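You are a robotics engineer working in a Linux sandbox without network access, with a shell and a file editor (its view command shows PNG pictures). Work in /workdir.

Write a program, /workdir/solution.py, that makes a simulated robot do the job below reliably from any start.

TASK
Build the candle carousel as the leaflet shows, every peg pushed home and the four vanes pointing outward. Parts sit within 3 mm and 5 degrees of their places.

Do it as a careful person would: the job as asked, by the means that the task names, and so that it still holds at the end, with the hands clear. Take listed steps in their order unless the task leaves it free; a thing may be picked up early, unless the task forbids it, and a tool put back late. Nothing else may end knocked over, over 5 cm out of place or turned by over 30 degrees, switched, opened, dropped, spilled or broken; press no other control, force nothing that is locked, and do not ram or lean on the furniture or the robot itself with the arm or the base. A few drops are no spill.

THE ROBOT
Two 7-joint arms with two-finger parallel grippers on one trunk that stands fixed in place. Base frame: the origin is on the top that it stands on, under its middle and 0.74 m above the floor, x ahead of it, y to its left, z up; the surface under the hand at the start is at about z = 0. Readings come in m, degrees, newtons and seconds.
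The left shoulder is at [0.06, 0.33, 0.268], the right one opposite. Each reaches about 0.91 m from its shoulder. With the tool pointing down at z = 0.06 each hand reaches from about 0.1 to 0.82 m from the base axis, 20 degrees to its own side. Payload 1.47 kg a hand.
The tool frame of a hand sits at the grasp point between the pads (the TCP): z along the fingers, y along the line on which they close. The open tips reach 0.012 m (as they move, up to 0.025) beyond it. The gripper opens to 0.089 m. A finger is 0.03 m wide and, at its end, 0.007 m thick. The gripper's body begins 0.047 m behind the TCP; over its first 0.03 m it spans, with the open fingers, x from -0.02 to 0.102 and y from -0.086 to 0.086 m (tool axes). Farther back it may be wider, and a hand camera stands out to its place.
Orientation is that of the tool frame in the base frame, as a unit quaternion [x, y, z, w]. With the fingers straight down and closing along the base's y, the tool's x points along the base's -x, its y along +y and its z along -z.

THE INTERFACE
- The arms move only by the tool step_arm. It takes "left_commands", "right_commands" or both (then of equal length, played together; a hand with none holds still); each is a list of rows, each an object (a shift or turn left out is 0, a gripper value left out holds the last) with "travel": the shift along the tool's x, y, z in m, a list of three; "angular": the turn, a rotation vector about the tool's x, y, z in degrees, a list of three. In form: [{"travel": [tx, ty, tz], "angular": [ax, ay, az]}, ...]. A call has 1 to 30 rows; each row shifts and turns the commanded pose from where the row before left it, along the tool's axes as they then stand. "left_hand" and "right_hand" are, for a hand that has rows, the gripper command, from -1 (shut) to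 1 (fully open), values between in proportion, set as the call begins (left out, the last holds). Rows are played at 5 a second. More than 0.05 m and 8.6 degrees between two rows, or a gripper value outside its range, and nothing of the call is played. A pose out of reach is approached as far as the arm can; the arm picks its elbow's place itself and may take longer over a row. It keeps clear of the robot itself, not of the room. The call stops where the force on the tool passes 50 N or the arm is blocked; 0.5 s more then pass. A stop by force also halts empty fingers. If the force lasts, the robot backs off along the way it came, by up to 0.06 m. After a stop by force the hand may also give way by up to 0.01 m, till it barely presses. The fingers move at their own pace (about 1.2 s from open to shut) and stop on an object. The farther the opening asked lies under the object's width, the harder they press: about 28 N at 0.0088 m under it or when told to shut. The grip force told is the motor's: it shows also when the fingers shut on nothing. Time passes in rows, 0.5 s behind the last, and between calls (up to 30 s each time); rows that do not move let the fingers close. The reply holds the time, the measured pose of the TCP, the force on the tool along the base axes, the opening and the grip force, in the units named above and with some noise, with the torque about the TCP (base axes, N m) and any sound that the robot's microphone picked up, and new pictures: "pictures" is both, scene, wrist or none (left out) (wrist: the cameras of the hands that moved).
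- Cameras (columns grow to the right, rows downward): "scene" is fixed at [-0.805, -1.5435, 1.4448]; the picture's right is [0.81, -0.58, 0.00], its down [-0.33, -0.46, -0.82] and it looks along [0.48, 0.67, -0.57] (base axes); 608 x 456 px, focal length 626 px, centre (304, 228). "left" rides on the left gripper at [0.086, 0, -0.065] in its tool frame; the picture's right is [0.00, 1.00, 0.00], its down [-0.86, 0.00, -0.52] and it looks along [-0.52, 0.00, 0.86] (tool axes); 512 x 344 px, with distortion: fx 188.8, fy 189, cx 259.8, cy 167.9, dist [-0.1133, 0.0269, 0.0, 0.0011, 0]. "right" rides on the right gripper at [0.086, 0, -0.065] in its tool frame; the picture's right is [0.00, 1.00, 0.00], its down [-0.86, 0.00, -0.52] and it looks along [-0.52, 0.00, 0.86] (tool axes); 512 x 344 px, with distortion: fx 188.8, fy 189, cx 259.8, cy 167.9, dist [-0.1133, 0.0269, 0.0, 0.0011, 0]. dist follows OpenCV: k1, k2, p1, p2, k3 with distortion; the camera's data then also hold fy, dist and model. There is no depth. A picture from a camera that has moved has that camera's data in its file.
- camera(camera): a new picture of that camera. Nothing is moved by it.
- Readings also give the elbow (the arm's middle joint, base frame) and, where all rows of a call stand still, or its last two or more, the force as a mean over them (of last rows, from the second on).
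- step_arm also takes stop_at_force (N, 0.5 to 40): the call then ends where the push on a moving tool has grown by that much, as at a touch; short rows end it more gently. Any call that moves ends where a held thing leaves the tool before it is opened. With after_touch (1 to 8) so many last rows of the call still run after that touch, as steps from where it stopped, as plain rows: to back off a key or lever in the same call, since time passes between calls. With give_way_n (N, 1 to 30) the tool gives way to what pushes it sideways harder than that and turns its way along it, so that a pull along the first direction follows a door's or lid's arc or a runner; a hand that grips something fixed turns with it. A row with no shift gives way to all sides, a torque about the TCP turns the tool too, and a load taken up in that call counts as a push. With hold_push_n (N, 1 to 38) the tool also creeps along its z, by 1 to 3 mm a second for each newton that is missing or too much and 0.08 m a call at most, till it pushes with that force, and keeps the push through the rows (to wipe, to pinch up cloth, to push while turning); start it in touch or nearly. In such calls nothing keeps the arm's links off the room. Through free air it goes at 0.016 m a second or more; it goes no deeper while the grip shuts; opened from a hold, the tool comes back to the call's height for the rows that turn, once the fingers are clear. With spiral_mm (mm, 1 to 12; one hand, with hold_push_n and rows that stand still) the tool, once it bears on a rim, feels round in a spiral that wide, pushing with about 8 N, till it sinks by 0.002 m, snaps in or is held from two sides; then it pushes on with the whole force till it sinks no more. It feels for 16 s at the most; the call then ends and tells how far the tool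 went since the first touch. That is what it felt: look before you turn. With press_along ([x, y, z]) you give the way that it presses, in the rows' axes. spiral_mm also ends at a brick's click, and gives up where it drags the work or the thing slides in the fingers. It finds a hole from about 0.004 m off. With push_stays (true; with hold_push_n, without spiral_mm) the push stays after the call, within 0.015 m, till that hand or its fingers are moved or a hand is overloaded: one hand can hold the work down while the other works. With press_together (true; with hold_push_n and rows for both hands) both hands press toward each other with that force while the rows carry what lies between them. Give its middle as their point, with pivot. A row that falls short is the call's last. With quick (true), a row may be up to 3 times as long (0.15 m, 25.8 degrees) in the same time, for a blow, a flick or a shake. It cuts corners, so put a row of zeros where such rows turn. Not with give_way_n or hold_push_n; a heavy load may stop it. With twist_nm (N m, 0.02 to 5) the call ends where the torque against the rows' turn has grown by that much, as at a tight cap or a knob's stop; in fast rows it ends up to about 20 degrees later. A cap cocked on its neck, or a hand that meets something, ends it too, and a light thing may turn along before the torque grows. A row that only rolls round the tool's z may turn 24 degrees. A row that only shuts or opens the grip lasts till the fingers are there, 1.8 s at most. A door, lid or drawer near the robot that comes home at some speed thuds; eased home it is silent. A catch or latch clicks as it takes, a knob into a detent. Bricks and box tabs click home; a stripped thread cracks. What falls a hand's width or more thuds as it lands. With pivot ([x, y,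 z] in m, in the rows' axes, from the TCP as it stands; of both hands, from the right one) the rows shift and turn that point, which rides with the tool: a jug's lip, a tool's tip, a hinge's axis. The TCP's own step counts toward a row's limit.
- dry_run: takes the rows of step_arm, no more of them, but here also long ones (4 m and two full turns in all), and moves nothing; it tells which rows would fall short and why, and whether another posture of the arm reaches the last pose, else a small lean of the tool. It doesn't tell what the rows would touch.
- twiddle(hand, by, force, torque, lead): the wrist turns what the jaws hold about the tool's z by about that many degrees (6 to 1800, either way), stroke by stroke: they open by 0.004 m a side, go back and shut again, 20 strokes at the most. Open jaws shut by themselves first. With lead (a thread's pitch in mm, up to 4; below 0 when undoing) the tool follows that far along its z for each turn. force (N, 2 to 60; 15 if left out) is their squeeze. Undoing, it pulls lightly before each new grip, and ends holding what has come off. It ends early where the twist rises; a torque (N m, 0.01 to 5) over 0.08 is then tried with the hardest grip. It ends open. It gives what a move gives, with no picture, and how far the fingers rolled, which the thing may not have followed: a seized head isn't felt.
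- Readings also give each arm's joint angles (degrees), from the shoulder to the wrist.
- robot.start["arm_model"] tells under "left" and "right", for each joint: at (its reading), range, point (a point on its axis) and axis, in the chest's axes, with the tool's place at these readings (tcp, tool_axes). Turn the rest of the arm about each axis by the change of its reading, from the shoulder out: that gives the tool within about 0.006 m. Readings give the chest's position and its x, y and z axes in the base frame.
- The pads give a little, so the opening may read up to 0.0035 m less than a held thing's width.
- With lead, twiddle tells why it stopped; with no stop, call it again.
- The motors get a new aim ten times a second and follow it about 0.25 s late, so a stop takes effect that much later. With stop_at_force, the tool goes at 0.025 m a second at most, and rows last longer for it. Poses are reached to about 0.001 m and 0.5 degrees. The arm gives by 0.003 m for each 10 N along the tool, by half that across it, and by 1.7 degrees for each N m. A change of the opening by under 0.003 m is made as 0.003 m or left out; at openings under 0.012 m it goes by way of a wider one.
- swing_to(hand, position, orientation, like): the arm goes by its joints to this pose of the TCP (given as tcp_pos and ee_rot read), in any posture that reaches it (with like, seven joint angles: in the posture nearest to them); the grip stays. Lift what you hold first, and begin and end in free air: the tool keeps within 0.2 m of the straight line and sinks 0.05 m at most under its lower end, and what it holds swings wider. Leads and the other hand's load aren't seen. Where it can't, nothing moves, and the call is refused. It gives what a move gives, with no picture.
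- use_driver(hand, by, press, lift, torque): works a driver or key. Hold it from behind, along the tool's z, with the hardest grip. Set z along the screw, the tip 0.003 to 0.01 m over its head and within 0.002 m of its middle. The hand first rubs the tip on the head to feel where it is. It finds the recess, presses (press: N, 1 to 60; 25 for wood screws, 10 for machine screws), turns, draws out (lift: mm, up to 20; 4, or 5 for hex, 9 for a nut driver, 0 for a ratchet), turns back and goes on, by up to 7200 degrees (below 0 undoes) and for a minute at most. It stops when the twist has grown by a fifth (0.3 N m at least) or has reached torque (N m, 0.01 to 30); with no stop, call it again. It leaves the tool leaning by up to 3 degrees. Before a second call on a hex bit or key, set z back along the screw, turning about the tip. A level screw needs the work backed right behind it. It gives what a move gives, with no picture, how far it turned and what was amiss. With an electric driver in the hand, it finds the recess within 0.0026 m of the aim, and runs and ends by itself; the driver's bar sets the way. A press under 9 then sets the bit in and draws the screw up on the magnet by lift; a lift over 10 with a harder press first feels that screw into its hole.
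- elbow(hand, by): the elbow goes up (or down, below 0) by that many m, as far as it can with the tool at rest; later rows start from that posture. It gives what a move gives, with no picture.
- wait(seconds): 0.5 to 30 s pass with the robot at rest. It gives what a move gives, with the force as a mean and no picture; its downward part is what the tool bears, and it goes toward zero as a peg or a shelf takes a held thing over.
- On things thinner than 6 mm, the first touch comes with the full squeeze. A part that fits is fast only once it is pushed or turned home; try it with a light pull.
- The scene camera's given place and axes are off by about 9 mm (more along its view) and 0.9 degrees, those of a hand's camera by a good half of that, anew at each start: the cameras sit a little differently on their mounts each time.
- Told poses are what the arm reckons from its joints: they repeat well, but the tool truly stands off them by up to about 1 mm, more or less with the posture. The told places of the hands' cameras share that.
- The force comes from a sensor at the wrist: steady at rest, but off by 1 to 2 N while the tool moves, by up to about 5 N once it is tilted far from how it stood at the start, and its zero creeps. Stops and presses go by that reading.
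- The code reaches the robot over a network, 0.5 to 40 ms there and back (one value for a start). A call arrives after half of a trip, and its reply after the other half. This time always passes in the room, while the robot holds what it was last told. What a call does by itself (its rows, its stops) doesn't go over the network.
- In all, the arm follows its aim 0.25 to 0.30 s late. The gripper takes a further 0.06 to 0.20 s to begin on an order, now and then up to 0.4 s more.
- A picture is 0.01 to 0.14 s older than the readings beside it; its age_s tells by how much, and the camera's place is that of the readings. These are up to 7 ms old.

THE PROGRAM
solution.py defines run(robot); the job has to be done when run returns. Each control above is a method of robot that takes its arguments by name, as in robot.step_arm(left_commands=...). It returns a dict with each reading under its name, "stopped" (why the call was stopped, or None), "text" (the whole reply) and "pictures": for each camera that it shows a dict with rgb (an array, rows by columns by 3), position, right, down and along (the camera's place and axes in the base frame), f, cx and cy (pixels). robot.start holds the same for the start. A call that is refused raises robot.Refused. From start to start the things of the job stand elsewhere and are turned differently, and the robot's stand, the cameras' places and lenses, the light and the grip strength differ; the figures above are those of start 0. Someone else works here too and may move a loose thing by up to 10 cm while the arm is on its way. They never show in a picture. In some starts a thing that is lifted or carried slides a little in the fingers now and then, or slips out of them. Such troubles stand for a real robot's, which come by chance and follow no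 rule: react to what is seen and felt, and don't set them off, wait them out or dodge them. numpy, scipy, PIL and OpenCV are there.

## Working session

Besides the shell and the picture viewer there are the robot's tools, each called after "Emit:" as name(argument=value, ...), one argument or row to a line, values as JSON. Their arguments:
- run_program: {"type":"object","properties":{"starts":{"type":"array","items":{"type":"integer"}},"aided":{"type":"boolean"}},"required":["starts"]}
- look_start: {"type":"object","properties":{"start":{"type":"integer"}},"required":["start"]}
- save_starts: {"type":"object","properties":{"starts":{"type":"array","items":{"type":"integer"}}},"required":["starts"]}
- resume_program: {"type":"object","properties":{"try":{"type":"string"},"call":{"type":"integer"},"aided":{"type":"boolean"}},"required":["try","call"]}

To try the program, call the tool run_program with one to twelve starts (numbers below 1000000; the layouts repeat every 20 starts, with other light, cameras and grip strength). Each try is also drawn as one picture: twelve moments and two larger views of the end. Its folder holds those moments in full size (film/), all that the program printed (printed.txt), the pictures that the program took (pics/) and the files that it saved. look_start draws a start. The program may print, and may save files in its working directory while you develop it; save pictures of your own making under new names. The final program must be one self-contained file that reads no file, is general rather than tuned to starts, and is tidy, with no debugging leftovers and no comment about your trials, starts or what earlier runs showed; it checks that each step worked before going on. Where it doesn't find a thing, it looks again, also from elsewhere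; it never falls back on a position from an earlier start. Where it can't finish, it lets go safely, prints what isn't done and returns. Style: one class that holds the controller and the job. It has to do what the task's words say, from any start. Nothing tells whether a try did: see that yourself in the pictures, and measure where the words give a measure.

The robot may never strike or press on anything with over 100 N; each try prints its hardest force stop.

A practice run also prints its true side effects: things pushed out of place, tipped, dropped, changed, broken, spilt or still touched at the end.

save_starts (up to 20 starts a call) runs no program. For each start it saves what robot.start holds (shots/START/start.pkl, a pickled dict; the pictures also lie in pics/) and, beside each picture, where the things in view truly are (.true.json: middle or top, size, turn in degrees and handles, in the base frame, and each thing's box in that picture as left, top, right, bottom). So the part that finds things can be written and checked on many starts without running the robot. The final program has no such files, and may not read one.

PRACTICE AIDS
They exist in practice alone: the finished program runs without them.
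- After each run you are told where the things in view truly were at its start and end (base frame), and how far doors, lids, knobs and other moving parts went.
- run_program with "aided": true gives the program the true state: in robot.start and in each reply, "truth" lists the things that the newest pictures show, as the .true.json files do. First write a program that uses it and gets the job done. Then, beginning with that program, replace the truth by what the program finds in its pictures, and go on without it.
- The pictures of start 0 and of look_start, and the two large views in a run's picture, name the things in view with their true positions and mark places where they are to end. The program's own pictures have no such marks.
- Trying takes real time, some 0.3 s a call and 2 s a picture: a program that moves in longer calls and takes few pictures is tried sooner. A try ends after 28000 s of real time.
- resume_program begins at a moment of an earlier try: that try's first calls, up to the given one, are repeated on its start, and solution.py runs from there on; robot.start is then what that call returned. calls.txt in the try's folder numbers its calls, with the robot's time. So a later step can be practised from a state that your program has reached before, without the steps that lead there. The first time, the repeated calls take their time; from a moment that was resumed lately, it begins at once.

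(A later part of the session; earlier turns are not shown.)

```bash
cd /workdir && ls src dev && wc -l src/* && cat src/g_job.py
```

```text
dev:
G.json
__pycache__
ba.py
c1.py
c2.py
c3.py
c4.py
c5.py
e1.py
e2.py
e3.py
e4.py
e5.py
e6.py
e7.py
e8.py
e9.py
ed.py
fh.py
g1.py
g2.py
geo.py
hook.py
kit.py
l1.py
l2.py
lab.py
lg.sh
m1.py
m2.py
m3.py
m4.py
m7.py
m8.py
m9.py
mounts.pkl
p1.py
p2.py
p3.py
p4.py
p5.py
p6.py
q1.py
q2.py
q3.py
q4.py
q5.py
q6.py
r1.py
refine.py
s1.py
s2.py
s3.py
s4.py
shapes.py
show.py
sim.py
states.pkl
t1.py
t2.py
t3.py
t4.py
t5.py
t6.py
t7.py
v.py
x1.py
x2.py
x3.py
x4.py
x5.py

src:
a_head.py
b_model.py
c_parts.py
d_see.py
e_find.py
f_plan.py
g_job.py
  100 src/a_head.py
  181 src/b_model.py
  199 src/c_parts.py
  236 src/d_see.py
  156 src/e_find.py
  124 src/f_plan.py
  833 src/g_job.py
 1829 total


# ------------------------------------------------------------------ the job

Setback = RuntimeError
MOST_SETBACKS = 25
MOST_TRUINGS = 3
# Camera places (x, y to the hand's own side) and yaws from which the whole board is seen.
SURVEY = [(230, 170, 0), (300, 0, 90), (330, 200, 180), (330, 230, 270)]
SECOND_SURVEY = [(200, 60, 45), (300, 150, 135), (380, 100, 215), (230, 260, 290)]


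class CarouselBuilder:
    """Controls the two arms and builds the carousel."""

    def __init__(self, robot):
        self.robot = robot
        self.hands = [Record(name=name, side=side, shoulder=np.array([60, 330 * side, 268]), mount=MOUNT,
                             told_mount=MOUNT, offset=np.eye(4), load=None, grasp=None, tries=0, calibrated=False)
                      for name, side in (("left", 1), ("right", -1))]
        self.things, self.mishaps, self.prospects = [], [], {}
        self.surveys = self.setbacks = self.truings = 0
        self.random = np.random.default_rng(0)
        self.note(robot.start)

    # -------------------------------------------------------------- moving

    def note(self, reply):
        for hand in self.hands:
            if hand.name + "_tcp_pos" in reply:
                hand.told = shift(*1000 * np.array(reply[hand.name + "_tcp_pos"]))
                hand.told[:3, :3] = Rotation.from_quat(reply[hand.name + "_ee_rot"]).as_matrix()
                hand.pose = hand.told @ hand.offset
                hand.force = np.array(reply.get(hand.name + "_mean force", reply[hand.name + "_ft_force"]), float)
                hand.opening = 1000 * reply[hand.name + "_gripper_width"]
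                hand.roll = reply[hand.name + "_joint angles"][6]

    def other(self, hand):
        return self.hands[hand is self.hands[0]]

    @staticmethod
    def rows(hand, poses):
        told = [hand.told] + [pose @ inverse(hand.offset) for pose in poses]
        twists = [to_twist(inverse(a) @ b) for a, b in zip(told, told[1:])]
        return [{"travel": (twist[:3] / 1000).tolist(), "angular": twist[3:].tolist()} for twist in twists]

    def play(self, hand, poses, rest=1, **options):
        """Takes the tool through poses and lets it rest for some rows."""
        rows = self.rows(hand, poses) + [{"travel": [0, 0, 0]}] * rest
        for first in range(0, len(rows), 30):
            reply = self.robot.step_arm(**{hand.name + "_commands": rows[first:first + 30]}, **options)
            self.note(reply)
            if "left the tool" in (reply["stopped"] or ""):
                hand.load = None
            if reply["stopped"] or "leant on" in reply["text"]:
                self.mishaps.append((hand, hand.pose))
                raise Setback(f"the {hand.name} arm: {reply['stopped'] or 'it brushed against something'}")
        if hand.load and hand.opening < hand.grasp.width / 2 - 1:
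            raise Setback(f"the {hand.load.kind.name} has left the fingers")
        return reply

    def follow(self, hand, poses, **options):
        self.play(hand, poses, **options)
        if (apart(hand.pose, poses[-1]) > (8, 4)).any():
            raise Setback(f"the {hand.name} hand fell short of its aim")

    def glide(self, hand, goal, pitch=20, **options):
        self.follow(hand, line(hand.pose, goal, pitch, 6), **options)

    def settle(self, hand, goal, tip=np.zeros(3)):
        """Brings the tool to a pose as exactly as the arm can, above all a point that rides with it.

        The arm moves by whole millimetres, so a point close under the tool is aimed more finely by tilting.
        """
        if (apart(hand.pose, goal) > (2, 0.6)).any():
            self.glide(hand, goal, 10, rest=2)
        for _ in range(7):
            miss, lever = carry(goal, tip) - carry(hand.pose, tip), hand.pose[:3, :3] @ tip
            if max(np.hypot(*miss[:2]), abs(miss[2])) > 0.7:
                step = shift(*0.7 * miss) @ hand.pose
            elif np.hypot(*miss[:2]) > 0.22 and -70 < lever[2] < -20:
                tilt = np.degrees(np.cross(Z, miss) / lever[2])
                step = hand.pose @ turn(tilt @ hand.pose[:3, :3], 0.7)
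            else:
                break
            self.play(hand, [step], rest=2)

    def press(self, hand, goal, pitch):
        """Moves toward a pose till something resists."""
        with contextlib.suppress(Setback):
            self.glide(hand, goal, pitch, stop_at_force=4)

    def grip(self, hand, opening):
        self.play(hand, [], **{hand.name + "_hand": float(np.clip(2 * opening / WIDE_OPEN - 1, -1, 1))})

    def other_hand_things(self, hand):
        """The other hand and its load, as things that stand in the room."""
        other = self.other(hand)
        solids = hand_solids(other.opening, BODY) + ([(other.load.model, other.load.pose)] if other.load else [])
        return [Record(model=shape, pose=other.pose @ pose, held=False) for shape, pose in solids]

    def obstacles(self, hand=None, but=None):
        """What a hand has to keep clear of; without a hand, what stands on the table."""
        things = self.things + (self.other_hand_things(hand) if hand else [])
        return [(STAND, np.eye(4))] + [(BEYOND, board.pose) for board in self.all("board")] + \
               [(thing.model, thing.pose) for thing in things if thing is not but]

    def route(self, hand, goal, obstacles, opening, load=None):
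        """Legs up, across and down to a goal, at the lowest height that clears everything; or None."""
        points = bulk(opening, load)
        for height in np.arange(max(hand.pose[2, 3], goal[2, 3], 0 if load else 250), 480, 25):
            start, end = (shift(z=height - pose[2, 3]) @ pose for pose in (hand.pose, goal))
            if room(obstacles, [start] + sweep(hand, start, end, 20, 10), points) > 18:
                return (start, end, goal) if room(obstacles, line(end, goal, 15, 10), points) > 0.8 else None
        return None

    def can_follow(self, hand, poses, alone=False):
        """Whether the arm can go through poses; alone, if the other arm made way."""
        text = self.robot.dry_run(**{hand.name + "_commands": self.rows(hand, poses)})["text"]
        return "every row is in reach" in text or alone and "the other arm" in text

    def reaches(self, hand, corners, *more, alone=False):
        """Whether the arm can follow a route and go on through more poses."""
        return corners is not None and self.can_follow(
            hand, [corners[0], *sweep(hand, *corners[:2], 200, 35), corners[2], *more], alone)

    def come_out(self, hand):
        """Takes a low hand to where it can rise straight up, which it cannot close to its own shoulder."""
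        steps = itertools.product((0, 40, 80), (0, 40, -40, 80, -80), (0, 40, 80))
        for step in sorted(steps, key=np.linalg.norm):
            out = shift(*step) @ hand.pose
            top = shift(z=max(300 - out[2, 3], 0)) @ out
            way = line(hand.pose, out, 10, 10) + line(out, top, 15, 10)
            if (not any(step) or room(self.obstacles(hand), way, bulk(hand.opening, hand.load)) > 4) \
                    and self.can_follow(hand, [out, top]):
                return any(step) and self.glide(hand, out, 12)
        return None

    def travel(self, hand, goal):
        corners = self.route(hand, goal, self.obstacles(hand), hand.opening, hand.load)
        if corners is None:
            raise Setback(f"the {hand.name} hand has no free way")
        start, end, goal = corners
        if apart(hand.pose, start)[0] > 3:
            self.glide(hand, start, 30)
        self.follow(hand, sweep(hand, hand.pose, end, 36 if hand.load else 46, 8))
        if apart(hand.pose, goal)[0] > 1:
            self.glide(hand, goal, 30)

    def park(self, hand):
        """Takes a hand out of the other's way; one with a load stays over the table."""
        x, y = (300, 340) if hand.load else (230, 440)
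        goal = shift(x, y * hand.side, 390) @ turn("z", 130 * hand.side) @ DOWN
        if apart(hand.pose, goal)[0] > 20:
            self.travel(hand, goal)

    # -------------------------------------------------------------- looking

    def look(self, hand):
        """A picture from a hand's camera.  Its told place also tells the tool's pose better than the joints do."""
        picture = self.play(hand, [], pictures="wrist")["pictures"][hand.name]
        camera = shift(*1000 * np.array(picture["position"]))
        camera[:3, :3] = np.array([picture["right"], picture["down"], picture["along"]]).T
        hand.pose = rigid(camera) @ inverse(hand.told_mount)
        hand.offset = inverse(hand.told) @ hand.pose
        lens = (picture["f"], picture["fy"], picture["cx"], picture["cy"], *picture["dist"])
        hand.view = make_view(picture["rgb"], lens, hand.pose, hand, hand.opening)
        return hand.view

    def look_open(self, hand):
        """A picture with the fingers out of the way, where there is room for that."""
        if crowding(self.obstacles(hand), [hand.pose], WIDE_OPEN, 6) is not None:
            self.grip(hand, WIDE_OPEN)
        return self.look(hand)

    def all(self, name):
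        return [thing for thing in self.things if thing.kind.name == name]

    def look_round(self, hand):
        """Pictures of the board from four sides.

        What the camera's told place is off the told TCP on all sides alike is a shift of the camera's mount.
        """
        self.park(self.other(hand))
        views, offsets = [], []
        for x, y, yaw in (SURVEY, SECOND_SURVEY)[self.surveys % 2]:
            camera = shift(x, y * hand.side, 355) @ turn("z", yaw * hand.side) @ turn("y", 15) @ DOWN
            self.travel(hand, camera @ shift(*-MOUNT[:3, 3]))
            views.append(self.look_open(hand) if hand.opening < 80 else self.look(hand))
            offsets.append(hand.offset[:3, 3])
        bias = np.mean(offsets, 0)
        if not hand.calibrated and np.linalg.norm(bias) > 1.5:
            hand.mount = hand.told_mount = shift(*bias) @ hand.told_mount
            hand.pose, hand.offset = hand.pose @ shift(*-bias), hand.offset @ shift(*-bias)
            for view in views:
                view.tool = view.tool @ shift(*-bias)
        return views

    def survey(self):
        """Looks over the whole board with the free hands and brings every thing's pose up to date."""
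        views = [view for hand in self.hands if not hand.load for view in self.look_round(hand)]
        self.surveys += 1
        self.find_board_and_base(views)
        self.find_parts(views)

    def find_board_and_base(self, views):
        """Finds the two large things and calibrates the cameras on them."""
        parts = [thing for thing in self.things if thing.kind.name in ORDER]
        mounts = [free_mount(hand) for hand in self.hands if not hand.calibrated]
        kind = KINDS["board"]
        for pose in [board.pose for board in self.all("board")] + sum(guesses(views, [], kind, (320, 0), 130), [])[:3]:
            board = make_thing(kind, pose)
            for slot in mounts:
                slot.holder.mount = slot.prior
            fit(views, [board] + parts, [free(board, kind.spread)] + mounts, (14, 10, 7, 5, 3, 2) if mounts else (7, 4, 2))
            if board.score > 0.5:
                break
        else:
            raise Setback("the board is not in sight")
        former, kind = self.all("base"), KINDS["base"]
        base = former and try_pose(views, [board] + parts, kind, former[0].pose)
        if not convincing(base):
            base = next(search(views, [board], kind, board.pose[:3, 3], np.array([200, 350])), None)
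        if not convincing(base):
            raise Setback("the base is not in sight")
        if former:
            base.pose = min((base.pose @ half for half in turns("z", 0, 180)), key=lambda pose: apart(pose, former[0].pose)[1])
        for part in parts:
            if part.home:
                part.pose = base.pose @ inverse(former[0].pose) @ part.pose
        self.things = [board, base] + parts
        fit(views, self.things, [free(board, board.kind.spread), free(base, kind.spread)] + mounts
            + [free_view(view) for view in views], (3, 2, 1.5))
        base.surveyed = base.pose
        for hand in self.hands:
            hand.calibrated = True

    def find_parts(self, views):
        """Keeps the parts that are where they were, and looks for the rest: in racks and seats, then everywhere."""
        board, doubtful = self.things[0], []
        for thing in self.things[2:]:
            others = [other for other in self.things if other is not thing]
            some = best_views(views, others, thing, 4)
            again = try_pose(some, others, thing.kind, thing.pose, (4, 2.5, 1.5), thing.kind.near)
            if not thing.home:
                again = likeliest([again, try_pose(some, others, thing.kind, thing.pose)])
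            if thing.kind.name == "hub" and not self.mounted("vane"):
                again = among_twins(some, others, again)
            if convincing(again):
                thing.pose = again.pose
            else:
                self.things = others
                if again.shown < 25 or again.score > 0.3 and again.colour > 0.55:
                    doubtful.append(thing)
        for kind in (KINDS[name] for name in ORDER):
            if kind.name == "vane":
                self.find_rotor(views)
            for rack in kind.racks:
                self.look_into(views, kind, board.pose @ rack, (board.pose @ rack)[:3, 3], (3, 2, 1.5))
            for seat in self.free_seats(kind):
                self.look_into(views, kind, seat.pose, seat.foot, (8, 5, 3, 2, 1.5))
            self.things += [thing for thing in doubtful if thing.kind is kind and self.is_new(thing)][:self.missing(kind)]
            for thing in self.all(kind.name):
                thing.home = self.is_seated(thing)
        for kind in (KINDS[name] for name in ("hub", "yoke", "spindle", "vane", "pillar", "candle")):
            while self.missing(kind) and any(map(self.admit, search(
                    views, self.things, kind, board.pose[:3, 3] - (80, 0, 0), np.array([240, 420])))):
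                self.things[-1].home = self.is_seated(self.things[-1])

    def look_into(self, views, kind, pose, foot, reaches):
        """Looks for a missing part in a rack or seat."""
< truncated lines 362-627 >
...avel(hand, backed(plan.pose))
        for _ in range(3):
            seen = self.sight_part(self.look_open(hand), others, thing, site, handed or thing.home)
            if handed and not convincing(seen):
                break
            if not convincing(seen):
                raise self.missed(hand, thing, plan, f"the {name} is not where it was")
            thing.pose, before = seen.pose, plan.pose
            plan.pose = thing.pose @ hold
            if (apart(before, plan.pose) < (5, 4)).all():
                break
            self.glide(hand, backed(plan.pose))
        self.grip(hand, plan.opening)
        self.glide(hand, backed(plan.pose, 20), stop_at_force=8)
        self.settle(hand, backed(plan.pose, 20))
        try:
            self.glide(hand, plan.pose, 3, stop_at_force=6)
            self.settle(hand, plan.pose)
        except Setback:
            if apart(hand.pose, plan.pose)[0] > 4:
                raise
            self.play(hand, [backed(hand.pose, 1.2)])
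        self.grip(hand, 0)
        if not -4 < hand.opening - plan.grasp.width < 2.5:
            setback = self.missed(hand, thing, plan, f"the fingers closed to {hand.opening:.1f} mm on the {name}")
            self.grip(hand, plan.opening)
            self.glide(hand, backed(hand.pose))
            raise setback
        slip = from_twist(to_twist(inverse(hand.pose) @ plan.pose) * (1, 0, 1, 0, 1, 0))
        hand.gripped, hand.site = slip @ inverse(plan.grasp.hold) @ plan.grasp.pose @ inverse(hold), site
        hand.load, hand.grasp, hand.tries = make_thing(thing.kind, hand.gripped, True), plan.grasp, 0

    def missed(self, hand, thing, plan, why):
        """The setback of a failed grasp.  The part is forgotten, so that it is searched for anew."""
        self.things = [other for other in self.things if other is not thing]
        self.mishaps.append((hand, plan.pose))
        return Setback(why)

    def let_go(self, hand):
        """Opens the fingers a little and draws the hand back; gives the part as it was left."""
        thing = make_thing(hand.load.kind, hand.pose @ hand.load.pose)
        hand.load = None
        self.grip(hand, max(hand.grasp.width + 9, 13))
        self.glide(hand, backed(hand.pose), 8)
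        return thing

    def pick(self, kind):
        """Lifts a part, and puts it back if it does not sit in the fingers as meant.

        A vane that stands proud in the hub is pushed home instead, for it would take the rotor along.
        """
        for hand in self.hands:
            self.park(hand)
        plan = self.plan_pick(kind)
        if plan is None:
            raise Setback(f"no {kind.name} is in sight that a hand can take")
        hand, others = plan.hand, [thing for thing in self.things if thing is not plan.thing]
        self.take(hand, plan.thing, plan, others)
        self.things, start = others, hand.pose
        if kind.name == "vane" and self.is_seated(plan.thing, kind.entry - 1):
            target = self.nearest_seat(kind, plan.thing.pose).pose
            self.press(hand, shift(z=(target - plan.thing.pose)[2, 3] - 3) @ start, 1)
            return self.leave(hand, target)
        self.glide(hand, shift(z=20) @ start, 4)
        self.glide(hand, shift(z=BACK) @ start, 12)
        try:
            self.sight_load(hand, self.look(hand))
        except Setback:
            self.mishaps.append((hand, start))
            if hand.load:
                self.press(hand, start, 3)
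                self.let_go(hand)
            raise
        return self.come_out(hand)

    def hand_over(self, giver, taking):
        taker = self.other(giver)
        meeting = self.plan_meeting(giver, taking)
        if meeting is None:
            raise Setback(f"the hands cannot meet over the {giver.load.kind.name}")
        self.travel(giver, meeting.pose)
        self.sight_load(giver, self.look(giver))

        def in_reach(option):
            meet = giver.pose @ option.pose
            return 0 if self.reaches(taker, self.route(taker, backed(meet), self.obstacles(taker), option.opening), meet) else None

        taking = self.plan_taking_over(giver, giver.load, giver.grasp, in_reach)
        if taking is None:
            raise Setback(f"the {taker.name} hand cannot take the {giver.load.kind.name} over")
        taking.pose = giver.pose @ taking.pose
        thing = make_thing(giver.load.kind, giver.pose @ giver.load.pose)
        self.take(taker, thing, taking, self.things + self.other_hand_things(taker)[:-1])
        self.let_go(giver)
        self.park(giver)

    def feed(self, hand, goal, entry, radius, to_bottom):
        """Lowers a held part by feel till it is well engaged; where it bears on a rim, pecks round for the hole.

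        The camera errs mostly along its line of sight.  So the pecks reach farther that way,
        and the height of the first touch tells where to centre them.
        A vane that sticks in the mouth of its hole sits askew in the fingers, and is tried at other tilts.
        """
        lowest = carry(goal @ hand.load.pose, hand.load.model.points)
        tip = carry(inverse(goal), lowest[lowest[:, 2] < lowest[:, 2].min() + 0.7].mean(0))
        sight = goal[:3, :3] @ (hand.mount[:3, 3] - tip)
        angles = sorted(np.linspace(0, 360, round(10 * radius), endpoint=False), key=lambda angle: abs(wrap(angle, 180)))
        ring = [(angle, radius) for angle in angles] + [(0, side * (radius + 0.6 * k)) for k in (1, 2, 3) for side in (1, -1)]
        pecks = [np.zeros(3)] + [carry(turn("z", heading(sight) + angle), length * X) for angle, length in ring]

        def sink(floor):
            zero, push, side = hand.force, np.zeros(3), 0
            while True:
                height = (carry(hand.pose, tip) - carry(goal, tip))[2]
                if height < floor or push[2] > min((1.2 if height > entry - 2 else 3) + side, 6):
                    return height, push[2], side
                step = 1 if min(abs(height - entry - 1), height) < 3 else 2
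                self.play(hand, [shift(*np.clip(0.2 * push[:2], -0.6, 0.6) * (side > 1), -step) @ hand.pose], rest=2)
                push = hand.force - zero
                side = np.hypot(*push[:2])

        self.glide(hand, shift(z=entry + 5.5) @ goal, 10, rest=2)
        height, push, _ = sink(entry + 2.2)
        height, centre, tilts = height + 2 * (push > 1), None, None
        deep, shallow = (6, entry - 2.5) if hand.load.kind.name == "vane" else (min(entry - 3, 11), -np.inf)
        while pecks:
            peck, tilt = pecks.pop(0), tilts.pop(0) if tilts else 0
            self.settle(hand, shift(*peck + height * Z) @ goal @ shift(*tip) @ turn("y", tilt) @ shift(*-tip), tip)
            height, push, side = sink(-4 if to_bottom else 0)
            if height < deep:
                self.play(hand, [shift(z=max(push - 1, 0) / 3) @ hand.pose])
                return push > 2 or not to_bottom
            if height < shallow and tilts is None:
                pecks[:0], tilts = [peck] * 4, [4, -4, 8, -8]
            elif centre is None and not tilts and abs(height - entry) < 4 and side < 1:
                centre = (height - entry + 0.2) * sight * (1, 1, 0) / max(sight[2], 60)
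                pecks = [centre + peck for peck in [np.zeros(3)] + pecks if np.linalg.norm(centre + peck) > 0.3]
            rise = entry + 1.5 - height if height < shallow else 2
            self.play(hand, [shift(z=rise + push / 3) @ hand.pose])
            height += rise
        return False

    def seat(self, hand, plan):
        """Lines a held part up with its seat by sight, lowers it in by feel and leaves it there."""
        load, kind = hand.load, hand.load.kind
        target, lift = plan.pose @ load.pose, shift(z=kind.entry + kind.hover)
        self.travel(hand, lift @ plan.pose @ shift(y=kind.aside))
        for radius in (0.6, 1.2, 1.9):
            for _ in range(3):
                view = self.look(hand)
                self.sight_load(hand, view)
                self.sight_carousel(view, [load])
                seat = self.nearest_seat(kind, target)
                target, goal = seat.pose, seat.pose @ inverse(load.pose)
                if (apart(hand.pose, lift @ goal @ shift(y=kind.aside)) < (3, 1.5)).all():
                    break
                self.glide(hand, lift @ goal @ shift(y=kind.aside), 10)
            stages = [(goal, kind.entry, radius, True)]
            if kind.name in ("yoke", "hub"):
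                tip = carry(self.all("spindle")[0].pose, (0, 0, 180))
                threaded = shift(*(tip - seat.foot)[:2], kind.entry - 8) @ goal
                stages = [(threaded, 8, radius, False), (goal, kind.entry - 10, radius, True)]
                self.glide(hand, shift(z=8 + kind.hover) @ threaded, 10)
            if all(self.feed(hand, *stage) for stage in stages):
                break
            self.glide(hand, shift(z=(lift @ goal - hand.pose)[2, 3]) @ hand.pose, 4)
            self.glide(hand, lift @ goal @ shift(y=kind.aside), 10)
        else:
            raise Setback(f"the {kind.name} does not go into its seat")
        self.leave(hand, target)

    def leave(self, hand, target):
        """Lets go of a part in its seat and checks that it is home."""
        kind, thing = hand.load.kind, self.let_go(hand)
        self.things.append(thing)
        view = self.look_open(hand)
        self.sight_carousel(view)
        seat = self.nearest_seat(kind, target)
        fit([view], self.things, [free(thing, (1, 1, 5, 4, 4, 10), seat.foot, seat.pose)], (8, 5, 3, 2, 1.5))
        weigh([view], self.things[:-1], thing)
        thing.home = convincing(thing) and self.is_seated(thing)
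        if not thing.home:
            raise Setback(f"the {kind.name} is not home")
        self.sight_seated(view, self.things, thing)

    def set_down(self, hand):
        """Puts a held part on a free spot of the felt, well away from the carousel."""
        load, (board, base), obstacles, options = hand.load, self.things[:2], self.obstacles(), []
        points = bulk(hand.grasp.width + 9, load)
        for x, y, yaw in itertools.product(range(-120, 121, 30), range(-300, 301, 30), range(0, 360, 45)):
            pose = board.pose @ shift(x, y) @ turn("z", yaw) @ DOWN
            pose = shift(z=FELT_LEVEL + 16 - carry(pose, points)[:, 2].min()) @ pose
            cost = self.toil(hand, pose[None])[0] + (x / 80) ** 2 + (y / 250) ** 2 + 600 / apart(footprint(pose), base.pose)[0]
            options.append(Record(pose=pose, cost=cost))

        def has_room(option):
            return 0 if room(obstacles, line(shift(z=2 * BACK) @ option.pose, option.pose, 30, 1), points) > 15.5 else None

        def in_reach(option):
            corners = self.route(hand, shift(z=2 * BACK) @ option.pose, obstacles, hand.opening, load)
            return 0 if self.reaches(hand, corners, option.pose) else None

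        plan = cheapest(options, has_room, in_reach)
        if plan is None:
            raise Setback(f"there is no room to put the {load.kind.name} down")
        self.travel(hand, shift(z=2 * BACK) @ plan.pose)
        self.press(hand, shift(z=-22) @ plan.pose, 2)
        self.let_go(hand)

    def deliver(self, hand):
        """Takes a held part one step nearer to its seat.  After some failures it is put down, to be taken anew."""
        name, self.prospects = hand.load.kind.name, {}
        self.park(self.other(hand))
        hand.tries += 1
        if hand.tries <= 3 and self.undone()[0] == name:
            self.sight_load(hand, self.look(hand))
            seating = self.plan_seating(hand, hand.load, hand.grasp)
            if seating:
                return self.seat(hand, seating)
            taking = self.plan_taking_over(hand, hand.load, hand.grasp)
            if taking:
                return self.hand_over(hand, taking)
        self.set_down(hand)
        raise Setback(f"the {name} had to be put down")

    def true_rotor(self):
        """Moves the hub back if the rotor has turned or the tower leans; tells whether that was needed."""
        hub = self.all("hub")[0]
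        correction = footprint(self.nearest_seat(hub.kind, hub.pose).pose) @ inverse(footprint(hub.pose))
        blades = [carry(vane.pose, vane.model.middle) for vane in self.all("vane")]
        if np.linalg.norm(carry(correction, blades) - blades, axis=1).max() < 2 or self.truings == MOST_TRUINGS:
            return False
        self.truings += 1
        for hand in self.hands:
            self.park(hand)
        hub.home = False
        plan = self.plan_grasp(hub)
        hub.home = True
        if plan is None or plan.grasp.handovers:
            return False
        self.take(plan.hand, hub, plan, [thing for thing in self.things if thing is not hub])
        try:
            goal = correction @ plan.hand.pose
            self.follow(plan.hand, line(plan.hand.pose, goal, 1, 1))
            self.settle(plan.hand, goal)
        finally:
            self.let_go(plan.hand)
        return True

    # -------------------------------------------------------------- the whole job

    def recover(self):
        """Finds out what the hands still hold, and takes them clear: empty ones back the way they came."""
        for hand in self.hands:
            if hand.load and hand.opening < hand.grasp.width / 2 - 1:
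                hand.load = None
        for hand in sorted(self.hands, key=lambda hand: bool(hand.load)):
            tips = hand_points(round(hand.opening))[0]
            if not hand.load and room(self.obstacles(hand), [hand.pose], tips) < 25:
                self.play(hand, line(hand.pose, backed(hand.pose), 10, 6))
            if hand.pose[2, 3] < 260:
                self.come_out(hand)
                self.play(hand, line(hand.pose, shift(z=260 - hand.pose[2, 3]) @ hand.pose, 12, 6))

    def attempt(self):
        """Looks at how things stand and does what is open; tells whether there was nothing left to do."""
        self.recover()
        self.survey()
        if not self.undone():
            return not self.true_rotor()
        while self.undone():
            holder = next((hand for hand in self.hands if hand.load), None)
            if holder:
                self.deliver(holder)
            else:
                self.pick(KINDS[self.undone()[0]])
        return False

    def build(self):
        troubles, done = (Setback, self.robot.Refused, np.linalg.LinAlgError), False
        while not done and self.setbacks < MOST_SETBACKS:
            try:
                done = self.attempt()
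            except troubles as why:
                print(f"Setback: {why}.")
                self.setbacks += 1
        for hand in self.hands:
            with contextlib.suppress(*troubles):
                self.recover()
                if hand.load:
                    self.set_down(hand)
                self.park(hand)
        print("Not done: " + ", ".join(self.undone()) + "." if self.undone() else "The carousel is built.")


def run(robot):
    CarouselBuilder(robot).build()
```

```bash
cd /workdir && sed -n 270,545p src/g_job.py
```

```text
    def look_into(self, views, kind, pose, foot, reaches):
        """Looks for a missing part in a rack or seat."""
        if self.missing(kind):
            some = best_views(views, self.things, make_thing(kind, pose), 4)
            self.admit(try_pose(some, self.things, kind, pose, reaches, np.maximum(kind.play, (1, 1, 0.7, 3, 3, 3)), foot))

    def find_rotor(self, views):
        """Makes the mounted hub's turn agree with its vanes, and looks all round it if it seems to have none."""
        kind = KINDS["vane"]
        for hub in self.mounted("hub"):
            if not self.vanes_on(hub) and self.missing(kind):
                poses = [hub.pose @ spin @ kind.seats[0] for spin in turns("z", *range(0, 360, 6))]
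                pose = max(poses, key=lambda pose: weigh(views, self.things, make_thing(kind, pose)))
                self.look_into(views, kind, pose, pose[:3, 3], (8, 5, 3, 2, 1.5))
            blades = [complex(*carry(inverse(hub.pose) @ vane.pose, vane.model.middle)[:2]) for vane in self.vanes_on(hub)]
            hub.pose = hub.pose @ turn("z", np.angle(sum(blade ** 4 for blade in blades), True) / 4)

    def missing(self, kind):
        held = [hand for hand in self.hands if hand.load and hand.load.kind is kind]
        return max(kind.count - len(self.all(kind.name)) - len(held), 0)

    def is_new(self, thing):
        middle = carry(thing.pose, thing.model.middle)
        return all(np.linalg.norm(carry(twin.pose, twin.model.middle) - middle) > 10 for twin in self.all(thing.kind.name))

    def admit(self, thing):
        """Adds a find to the things if the pictures bear it out, it is not known yet and it rests on something."""
        if convincing(thing) and self.is_new(thing) and room(self.obstacles(), [thing.pose], thing.model.points) < 3:
            self.things.append(thing)
            return True
        return False

    @staticmethod
    def sight_part(view, others, thing, site, fixed):
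        """Measures where a part lies.  Unless it is fixed, it may also lie a little aside or another way up."""
        kind = thing.kind

        def attempt(pose):
            return try_pose([view], others, kind, pose, (8, 5, 3, 2, 1.5), kind.near, carry(pose, site))

        seen = attempt(thing.pose)
        if fixed:
            return seen
        rival = likeliest([among_twins([view], others, seen)] + [attempt(shift(*6 * way) @ thing.pose) for way in (X, -X, Y, -Y)])
        if not convincing(rival) or rival.score < seen.score + 0.08:
            return seen
        if apart(rival.pose, thing.pose)[1] > 12:
            thing.pose = rival.pose
            raise Setback(f"the {kind.name} lies otherwise than it seemed")
        return rival

    def sight_load(self, hand, view):
        """Measures how a part sits in the fingers: as it was gripped, unless it is seen to have slid down or swung."""
        load, site = hand.load, carry(hand.gripped, hand.site)
        downward = turn("y", heading(-hand.pose[2, 2::-2]))

        def attempt(pose, slide=0, swing=0, spread=(0.8, 0.5, 6, 1, 6, 1), reaches=(7, 4, 2.5, 1.5)):
            moved = shift(*site + slide * downward[:3, 2]) @ turn("y", swing) @ shift(*-site) @ pose
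            trial = make_thing(load.kind, moved, True)
            fit([view], self.things + [trial], [free(trial, spread, site, hand.gripped, axes=downward)], reaches)
            weigh([view], self.things, trial)
            return trial

        def worth(trial):
            return trial.score * min(trial.colour, 0.75)

        steady = attempt(hand.gripped, spread=(0.5, 0.3, 0.7, 0.4, 0.5, 0.5), reaches=(3, 2, 1.5))
        best = attempt(hand.gripped)
        if not convincing(best):
            best = max((attempt(hand.gripped, slide, swing) for slide in (0, 15) for swing in (-45, -22, 0, 22, 45)), key=worth)
        for _ in range(4):
            rival = max((attempt(best.pose, *move) for move in ((-6, 0), (7, 0), (0, -10), (0, 10))), key=worth)
            if worth(rival) < worth(best) + 0.025:
                break
            best = rival
        if convincing(steady) and (worth(steady) > worth(best) - 0.06 or best.shown < 15):
            load.pose = steady.pose
        elif convincing(best):
            load.pose = hand.gripped = best.pose
        elif steady.shown > 5 and (steady.colour < 0.75 or steady.score < 0.25):
            raise Setback(f"the {load.kind.name} is not seen in the fingers")

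    def sight_carousel(self, view, extra=()):
        """Measures where the base, the spindle and the rotor stand for one picture."""
        base, scene = self.things[1], self.things + list(extra)
        tower = self.mounted("spindle", "pillar", "yoke", "hub") + sum(map(self.vanes_on, self.mounted("hub")), [])
        places = [inverse(base.pose) @ thing.pose for thing in tower]
        fit([view], scene, [free(base, (4, 4, 1, 0.3, 0.3, 2), prior=base.surveyed, riders=self.mounted("candle"))],
            (6, 4, 2.5, 1.5))
        if base.shown > 60 and base.score < 0.4:
            raise Setback("the base is not where it was")
        for thing, place in zip(tower, places):
            thing.pose = base.pose @ place
        for spindle in self.mounted("spindle"):
            self.sight_seated(view, scene, spindle)
        for hub in self.mounted("hub"):
            seat = self.nearest_seat(hub.kind, hub.pose)
            fit([view], scene, [free(hub, hub.kind.play, prior=seat.pose, riders=self.vanes_on(hub))], (8, 5, 3, 2, 1.5))
            if hub.shown > 60 and hub.score < 0.3:
                raise Setback("the hub is not where it was")

    def sight_seated(self, view, scene, thing):
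        seat = self.nearest_seat(thing.kind, thing.pose)
        fit([view], scene, [free(thing, thing.kind.play, seat.foot, seat.pose)], (8, 5, 3, 2, 1.5))

    # -------------------------------------------------------------- seats

    def mounted(self, *names):
        return [thing for thing in self.things if thing.home and thing.kind.name in names]

    def vanes_on(self, hub):
        return [vane for vane in self.all("vane") if apart(vane.pose, hub.pose)[0] < 45]

    def seats(self, kind):
        """A kind's seats: on the base, or on the mounted hub for vanes."""
        parents = self.mounted("hub") if kind.name == "vane" else self.all("base")
        return [Record(pose=parent.pose @ seat, foot=carry(parent.pose, seat[:3, 3])) for parent in parents for seat in kind.seats]

    def free_seats(self, kind):
        taken = [self.nearest_seat(kind, thing.pose) for thing in self.all(kind.name) if thing.home]
        return [seat for seat in self.seats(kind) if all(np.linalg.norm(seat.foot - other.foot) > 1 for other in taken)]

    def nearest_seat(self, kind, pose):
        options = [Record(pose=seat.pose @ symmetry, foot=seat.foot) for seat in self.seats(kind) for symmetry in kind.symmetries]
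        return min(options, key=lambda seat: np.linalg.norm((seat.pose - pose) * (30, 30, 30, 1)), default=None)

    def is_seated(self, thing, proud=3.2):
        """Whether a part is in a seat, standing proud by no more than so much."""
        seat = self.nearest_seat(thing.kind, thing.pose)
        if seat is None:
            return False
        error = to_twist(shift(*-seat.foot) @ thing.pose @ inverse(seat.pose) @ shift(*seat.foot))
        sway = 3 + 0.04 * thing.kind.seats[0][2, 3]
        return np.hypot(*error[:2]) < sway and -2.5 < error[2] < proud and lean(inverse(seat.pose) @ thing.pose) < 12

    def undone(self):
        """The steps that are still open, in the leaflet's order."""
        return [name for name in ORDER if sum(thing.home for thing in self.all(name)) < KINDS[name].count]

    # -------------------------------------------------------------- planning

    def whim(self, count=None):
        """A little chance in the costs after setbacks, so that a new try differs from the last."""
        return self.random.random(count) * min(self.setbacks, 5)

    def toil(self, hand, poses):
        """The cost of tool poses: their strain, their likeness to those that went wrong before, and some chance."""
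        misses = [np.linalg.norm((poses - pose) * (150, 150, 150, 0.5), axis=(1, 2))
                  for other, pose in self.mishaps if other is hand]
        return strain(hand, poses) + sum(40 * np.exp(-miss / 50) for miss in misses) + self.whim(len(poses))

    def plan_seating(self, hand, load, grasp, but=None):
        """The best tool pose for setting a held part into a free seat, or None."""
        kind, obstacles, options = load.kind, self.obstacles(but=but), []
        if grasp.handovers:
            return None
        seats = self.free_seats(kind)
        waiting = [thing.pose[:2, 3] for thing in self.all("vane") if not thing.home and thing is not but]
        hindrances = [sum(100 * np.exp(-np.linalg.norm(carry(seat.pose, kind.model.middle)[:2] - place) / 60)
                          for place in waiting) for seat in seats]
        for seat, hindrance in zip(seats, hindrances):
            poses = seat.pose @ kind.symmetries @ inverse(load.pose)
            if kind.name == "vane":
                costs = self.toil(hand, poses) + hindrance - min(hindrances)
            else:
                outward = (seat.foot - self.things[1].pose[:3, 3]) * (1, 1, 0)
                costs = self.toil(hand, poses) - 3 * poses[:, :3, 0] @ outward / max(np.linalg.norm(outward), 20)
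            options += [Record(pose=pose, cost=cost) for pose, cost in zip(poses, costs) if pose[2, 2] < -0.15]

        def has_room(option):
            hover = shift(z=kind.entry + kind.hover) @ option.pose
            way = withdrawal(option.pose) + line(option.pose, hover, 15, 10) + [hover @ shift(y=kind.aside)]
            return crowding(obstacles, way, grasp.width + 8, -1.5)

        def in_reach(option):
            hover = shift(z=kind.entry + kind.hover) @ option.pose
            corners = self.route(hand, hover @ shift(y=kind.aside), obstacles, grasp.width, load)
            return 0 if self.reaches(hand, corners, hover, option.pose, backed(option.pose), alone=True) else None

        return cheapest(options, has_room, in_reach, patience=250)

    def plan_taking_over(self, giver, load, grasp, *tests, but=None, patience=3000):
        """The other hand's best grasp on a held part, with its pose in the giver's frame; or None."""
        solids = hand_solids(grasp.width + 8, BODY)
        grasps = [other for other in load.kind.grasps if other.handovers == max(grasp.handovers - 1, 0) and not other.skew]
        options = [Record(hand=self.other(giver), grasp=other, pose=pose, cost=HANDOVER_COST + other.cost
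                          + least_prospect(other) + (max(lean(pose) - 90, 0) / 30) ** 2 + self.whim())
                   for other, poses in grasp_options(load, grasps) for pose in poses if lean(pose) > 60]
        return cheapest(options, lambda option: grasp_cost(solids, load.model, load.pose, option),
                        lambda option: self.prospect(option, load.kind, but), *tests, patience=patience)

    def prospect(self, option, kind, but):
        """How much more than its least prospect it costs to go on from a grasp to a seat; None if there is no way.

        A grasp that hides the part from the hand's camera costs more.
        """
        hand, grasp = option.hand, option.grasp
        if (hand.name, id(grasp)) not in self.prospects:
            load = make_thing(kind, inverse(grasp.hold), True)
            plan = self.plan_taking_over(hand, load, grasp, but=but, patience=100) if grasp.handovers else \
                self.plan_seating(hand, load, grasp, but)
            shown = visible_edges(Record(**{**vars(hand.view), "opening": grasp.width}), [load], 0).weight.sum()
            self.prospects[hand.name, id(grasp)] = plan and max(plan.cost + 3 - least_prospect(grasp), 0) + 30 * np.exp(-shown / 6)
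        return self.prospects[hand.name, id(grasp)]

    def plan_pick(self, kind):
        """The best hand and grasp for the next step.  Parts near the carousel go first, before it hems them in."""
        loose = [thing for thing in self.all(kind.name) if not thing.home]
        loose.sort(key=lambda thing: apart(thing.pose, self.things[1].pose)[0] + 10 * self.whim())
        return next(filter(None, map(self.plan_grasp, loose)), None)

    def plan_grasp(self, thing):
        """The best hand and grasp for a loose part, or None."""
        kind, options, obstacles = thing.kind, [], self.obstacles(but=thing)
        self.prospects = {}
        floor = carry(thing.pose, thing.model.points)[:, 2].min()
        for grasp, poses in grasp_options(thing, kind.grasps, floor):
            poses = poses[poses[:, 2, 2] < -0.35]
            for hand in self.hands if len(poses) else ():
                options += [Record(hand=hand, thing=thing, grasp=grasp, pose=pose,
                                   cost=grasp.cost + least_prospect(grasp) + cost)
                            for pose, cost in zip(poses, self.toil(hand, poses))]

        def in_reach(option):
            corners = self.route(option.hand, backed(option.pose), self.obstacles(option.hand), option.opening)
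            return 0 if self.reaches(option.hand, corners, option.pose, shift(z=BACK) @ option.pose) else None

        return cheapest(options, lambda option: grasp_cost(obstacles, kind.model, thing.pose, option),
                        lambda option: self.prospect(option, kind, thing), in_reach, patience=6000 * (1 + min(self.setbacks, 5)))

    def plan_meeting(self, giver, taking):
        """The giver's pose at which both arms can hand a part over."""
        taker, options = self.other(giver), []
        across = unit(taking.pose[:3, 2] - Z) * giver.side
        frame = np.eye(4)
        frame[:3, 1] = across
        frame[:3, 2] = -unit(np.cross(across, np.cross(taking.pose[:3, 2] + Z + 0.01 * X, across)))
        frame[:3, 0] = np.cross(frame[:3, 1], frame[:3, 2])
        for x, height, yaw, spin in itertools.product((330, 400), (330, 390), (-25, 0, 25), range(-180, 180, 20)):
            pose = shift(x, 0, height) @ turn("z", yaw) @ turn("y", spin) @ inverse(frame)
            cost = self.toil(giver, pose[None]) + self.toil(taker, (pose @ taking.pose)[None])
            options.append(Record(pose=pose, cost=cost[0]))
        obstacles = self.obstacles()

        def has_room(option):
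            poses = withdrawal(option.pose) + withdrawal(option.pose @ taking.pose)
            load = carry(giver.load.pose, giver.load.model.points[::4])
            return crowding(obstacles, poses, WIDE_OPEN, 20) if room(obstacles, [option.pose], load) > 20 else None

        def in_reach(option):
            meet = option.pose @ taking.pose
            corners = self.route(giver, option.pose, obstacles, giver.opening, giver.load)
            return 0 if self.reaches(giver, corners, backed(option.pose)) and \
                self.reaches(taker, self.route(taker, backed(meet), obstacles, taking.opening), meet, alone=True) else None

        return cheapest(options, has_room, in_reach, patience=500)

    # -------------------------------------------------------------- handling

    def take(self, hand, thing, plan, others):
        """Looks at a part from close by, closes the hand on it and checks the grip.

        A part in the other hand has just been measured there, and that stands if this camera sees it badly.
        """
        name, hold, handed = thing.kind.name, inverse(thing.pose) @ plan.pose, self.other(hand).load
        site = carry(hold @ inverse(plan.grasp.pose), plan.grasp.site)
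        self.grip(hand, plan.opening)
        self.travel(hand, backed(plan.pose))
        for _ in range(3):
            seen = self.sight_part(self.look_open(hand), others, thing, site, handed or thing.home)
            if handed and not convincing(seen):
                break
            if not convincing(seen):
                raise self.missed(hand, thing, plan, f"the {name} is not where it was")
            thing.pose, before = seen.pose, plan.pose
            plan.pose = thing.pose @ hold
```

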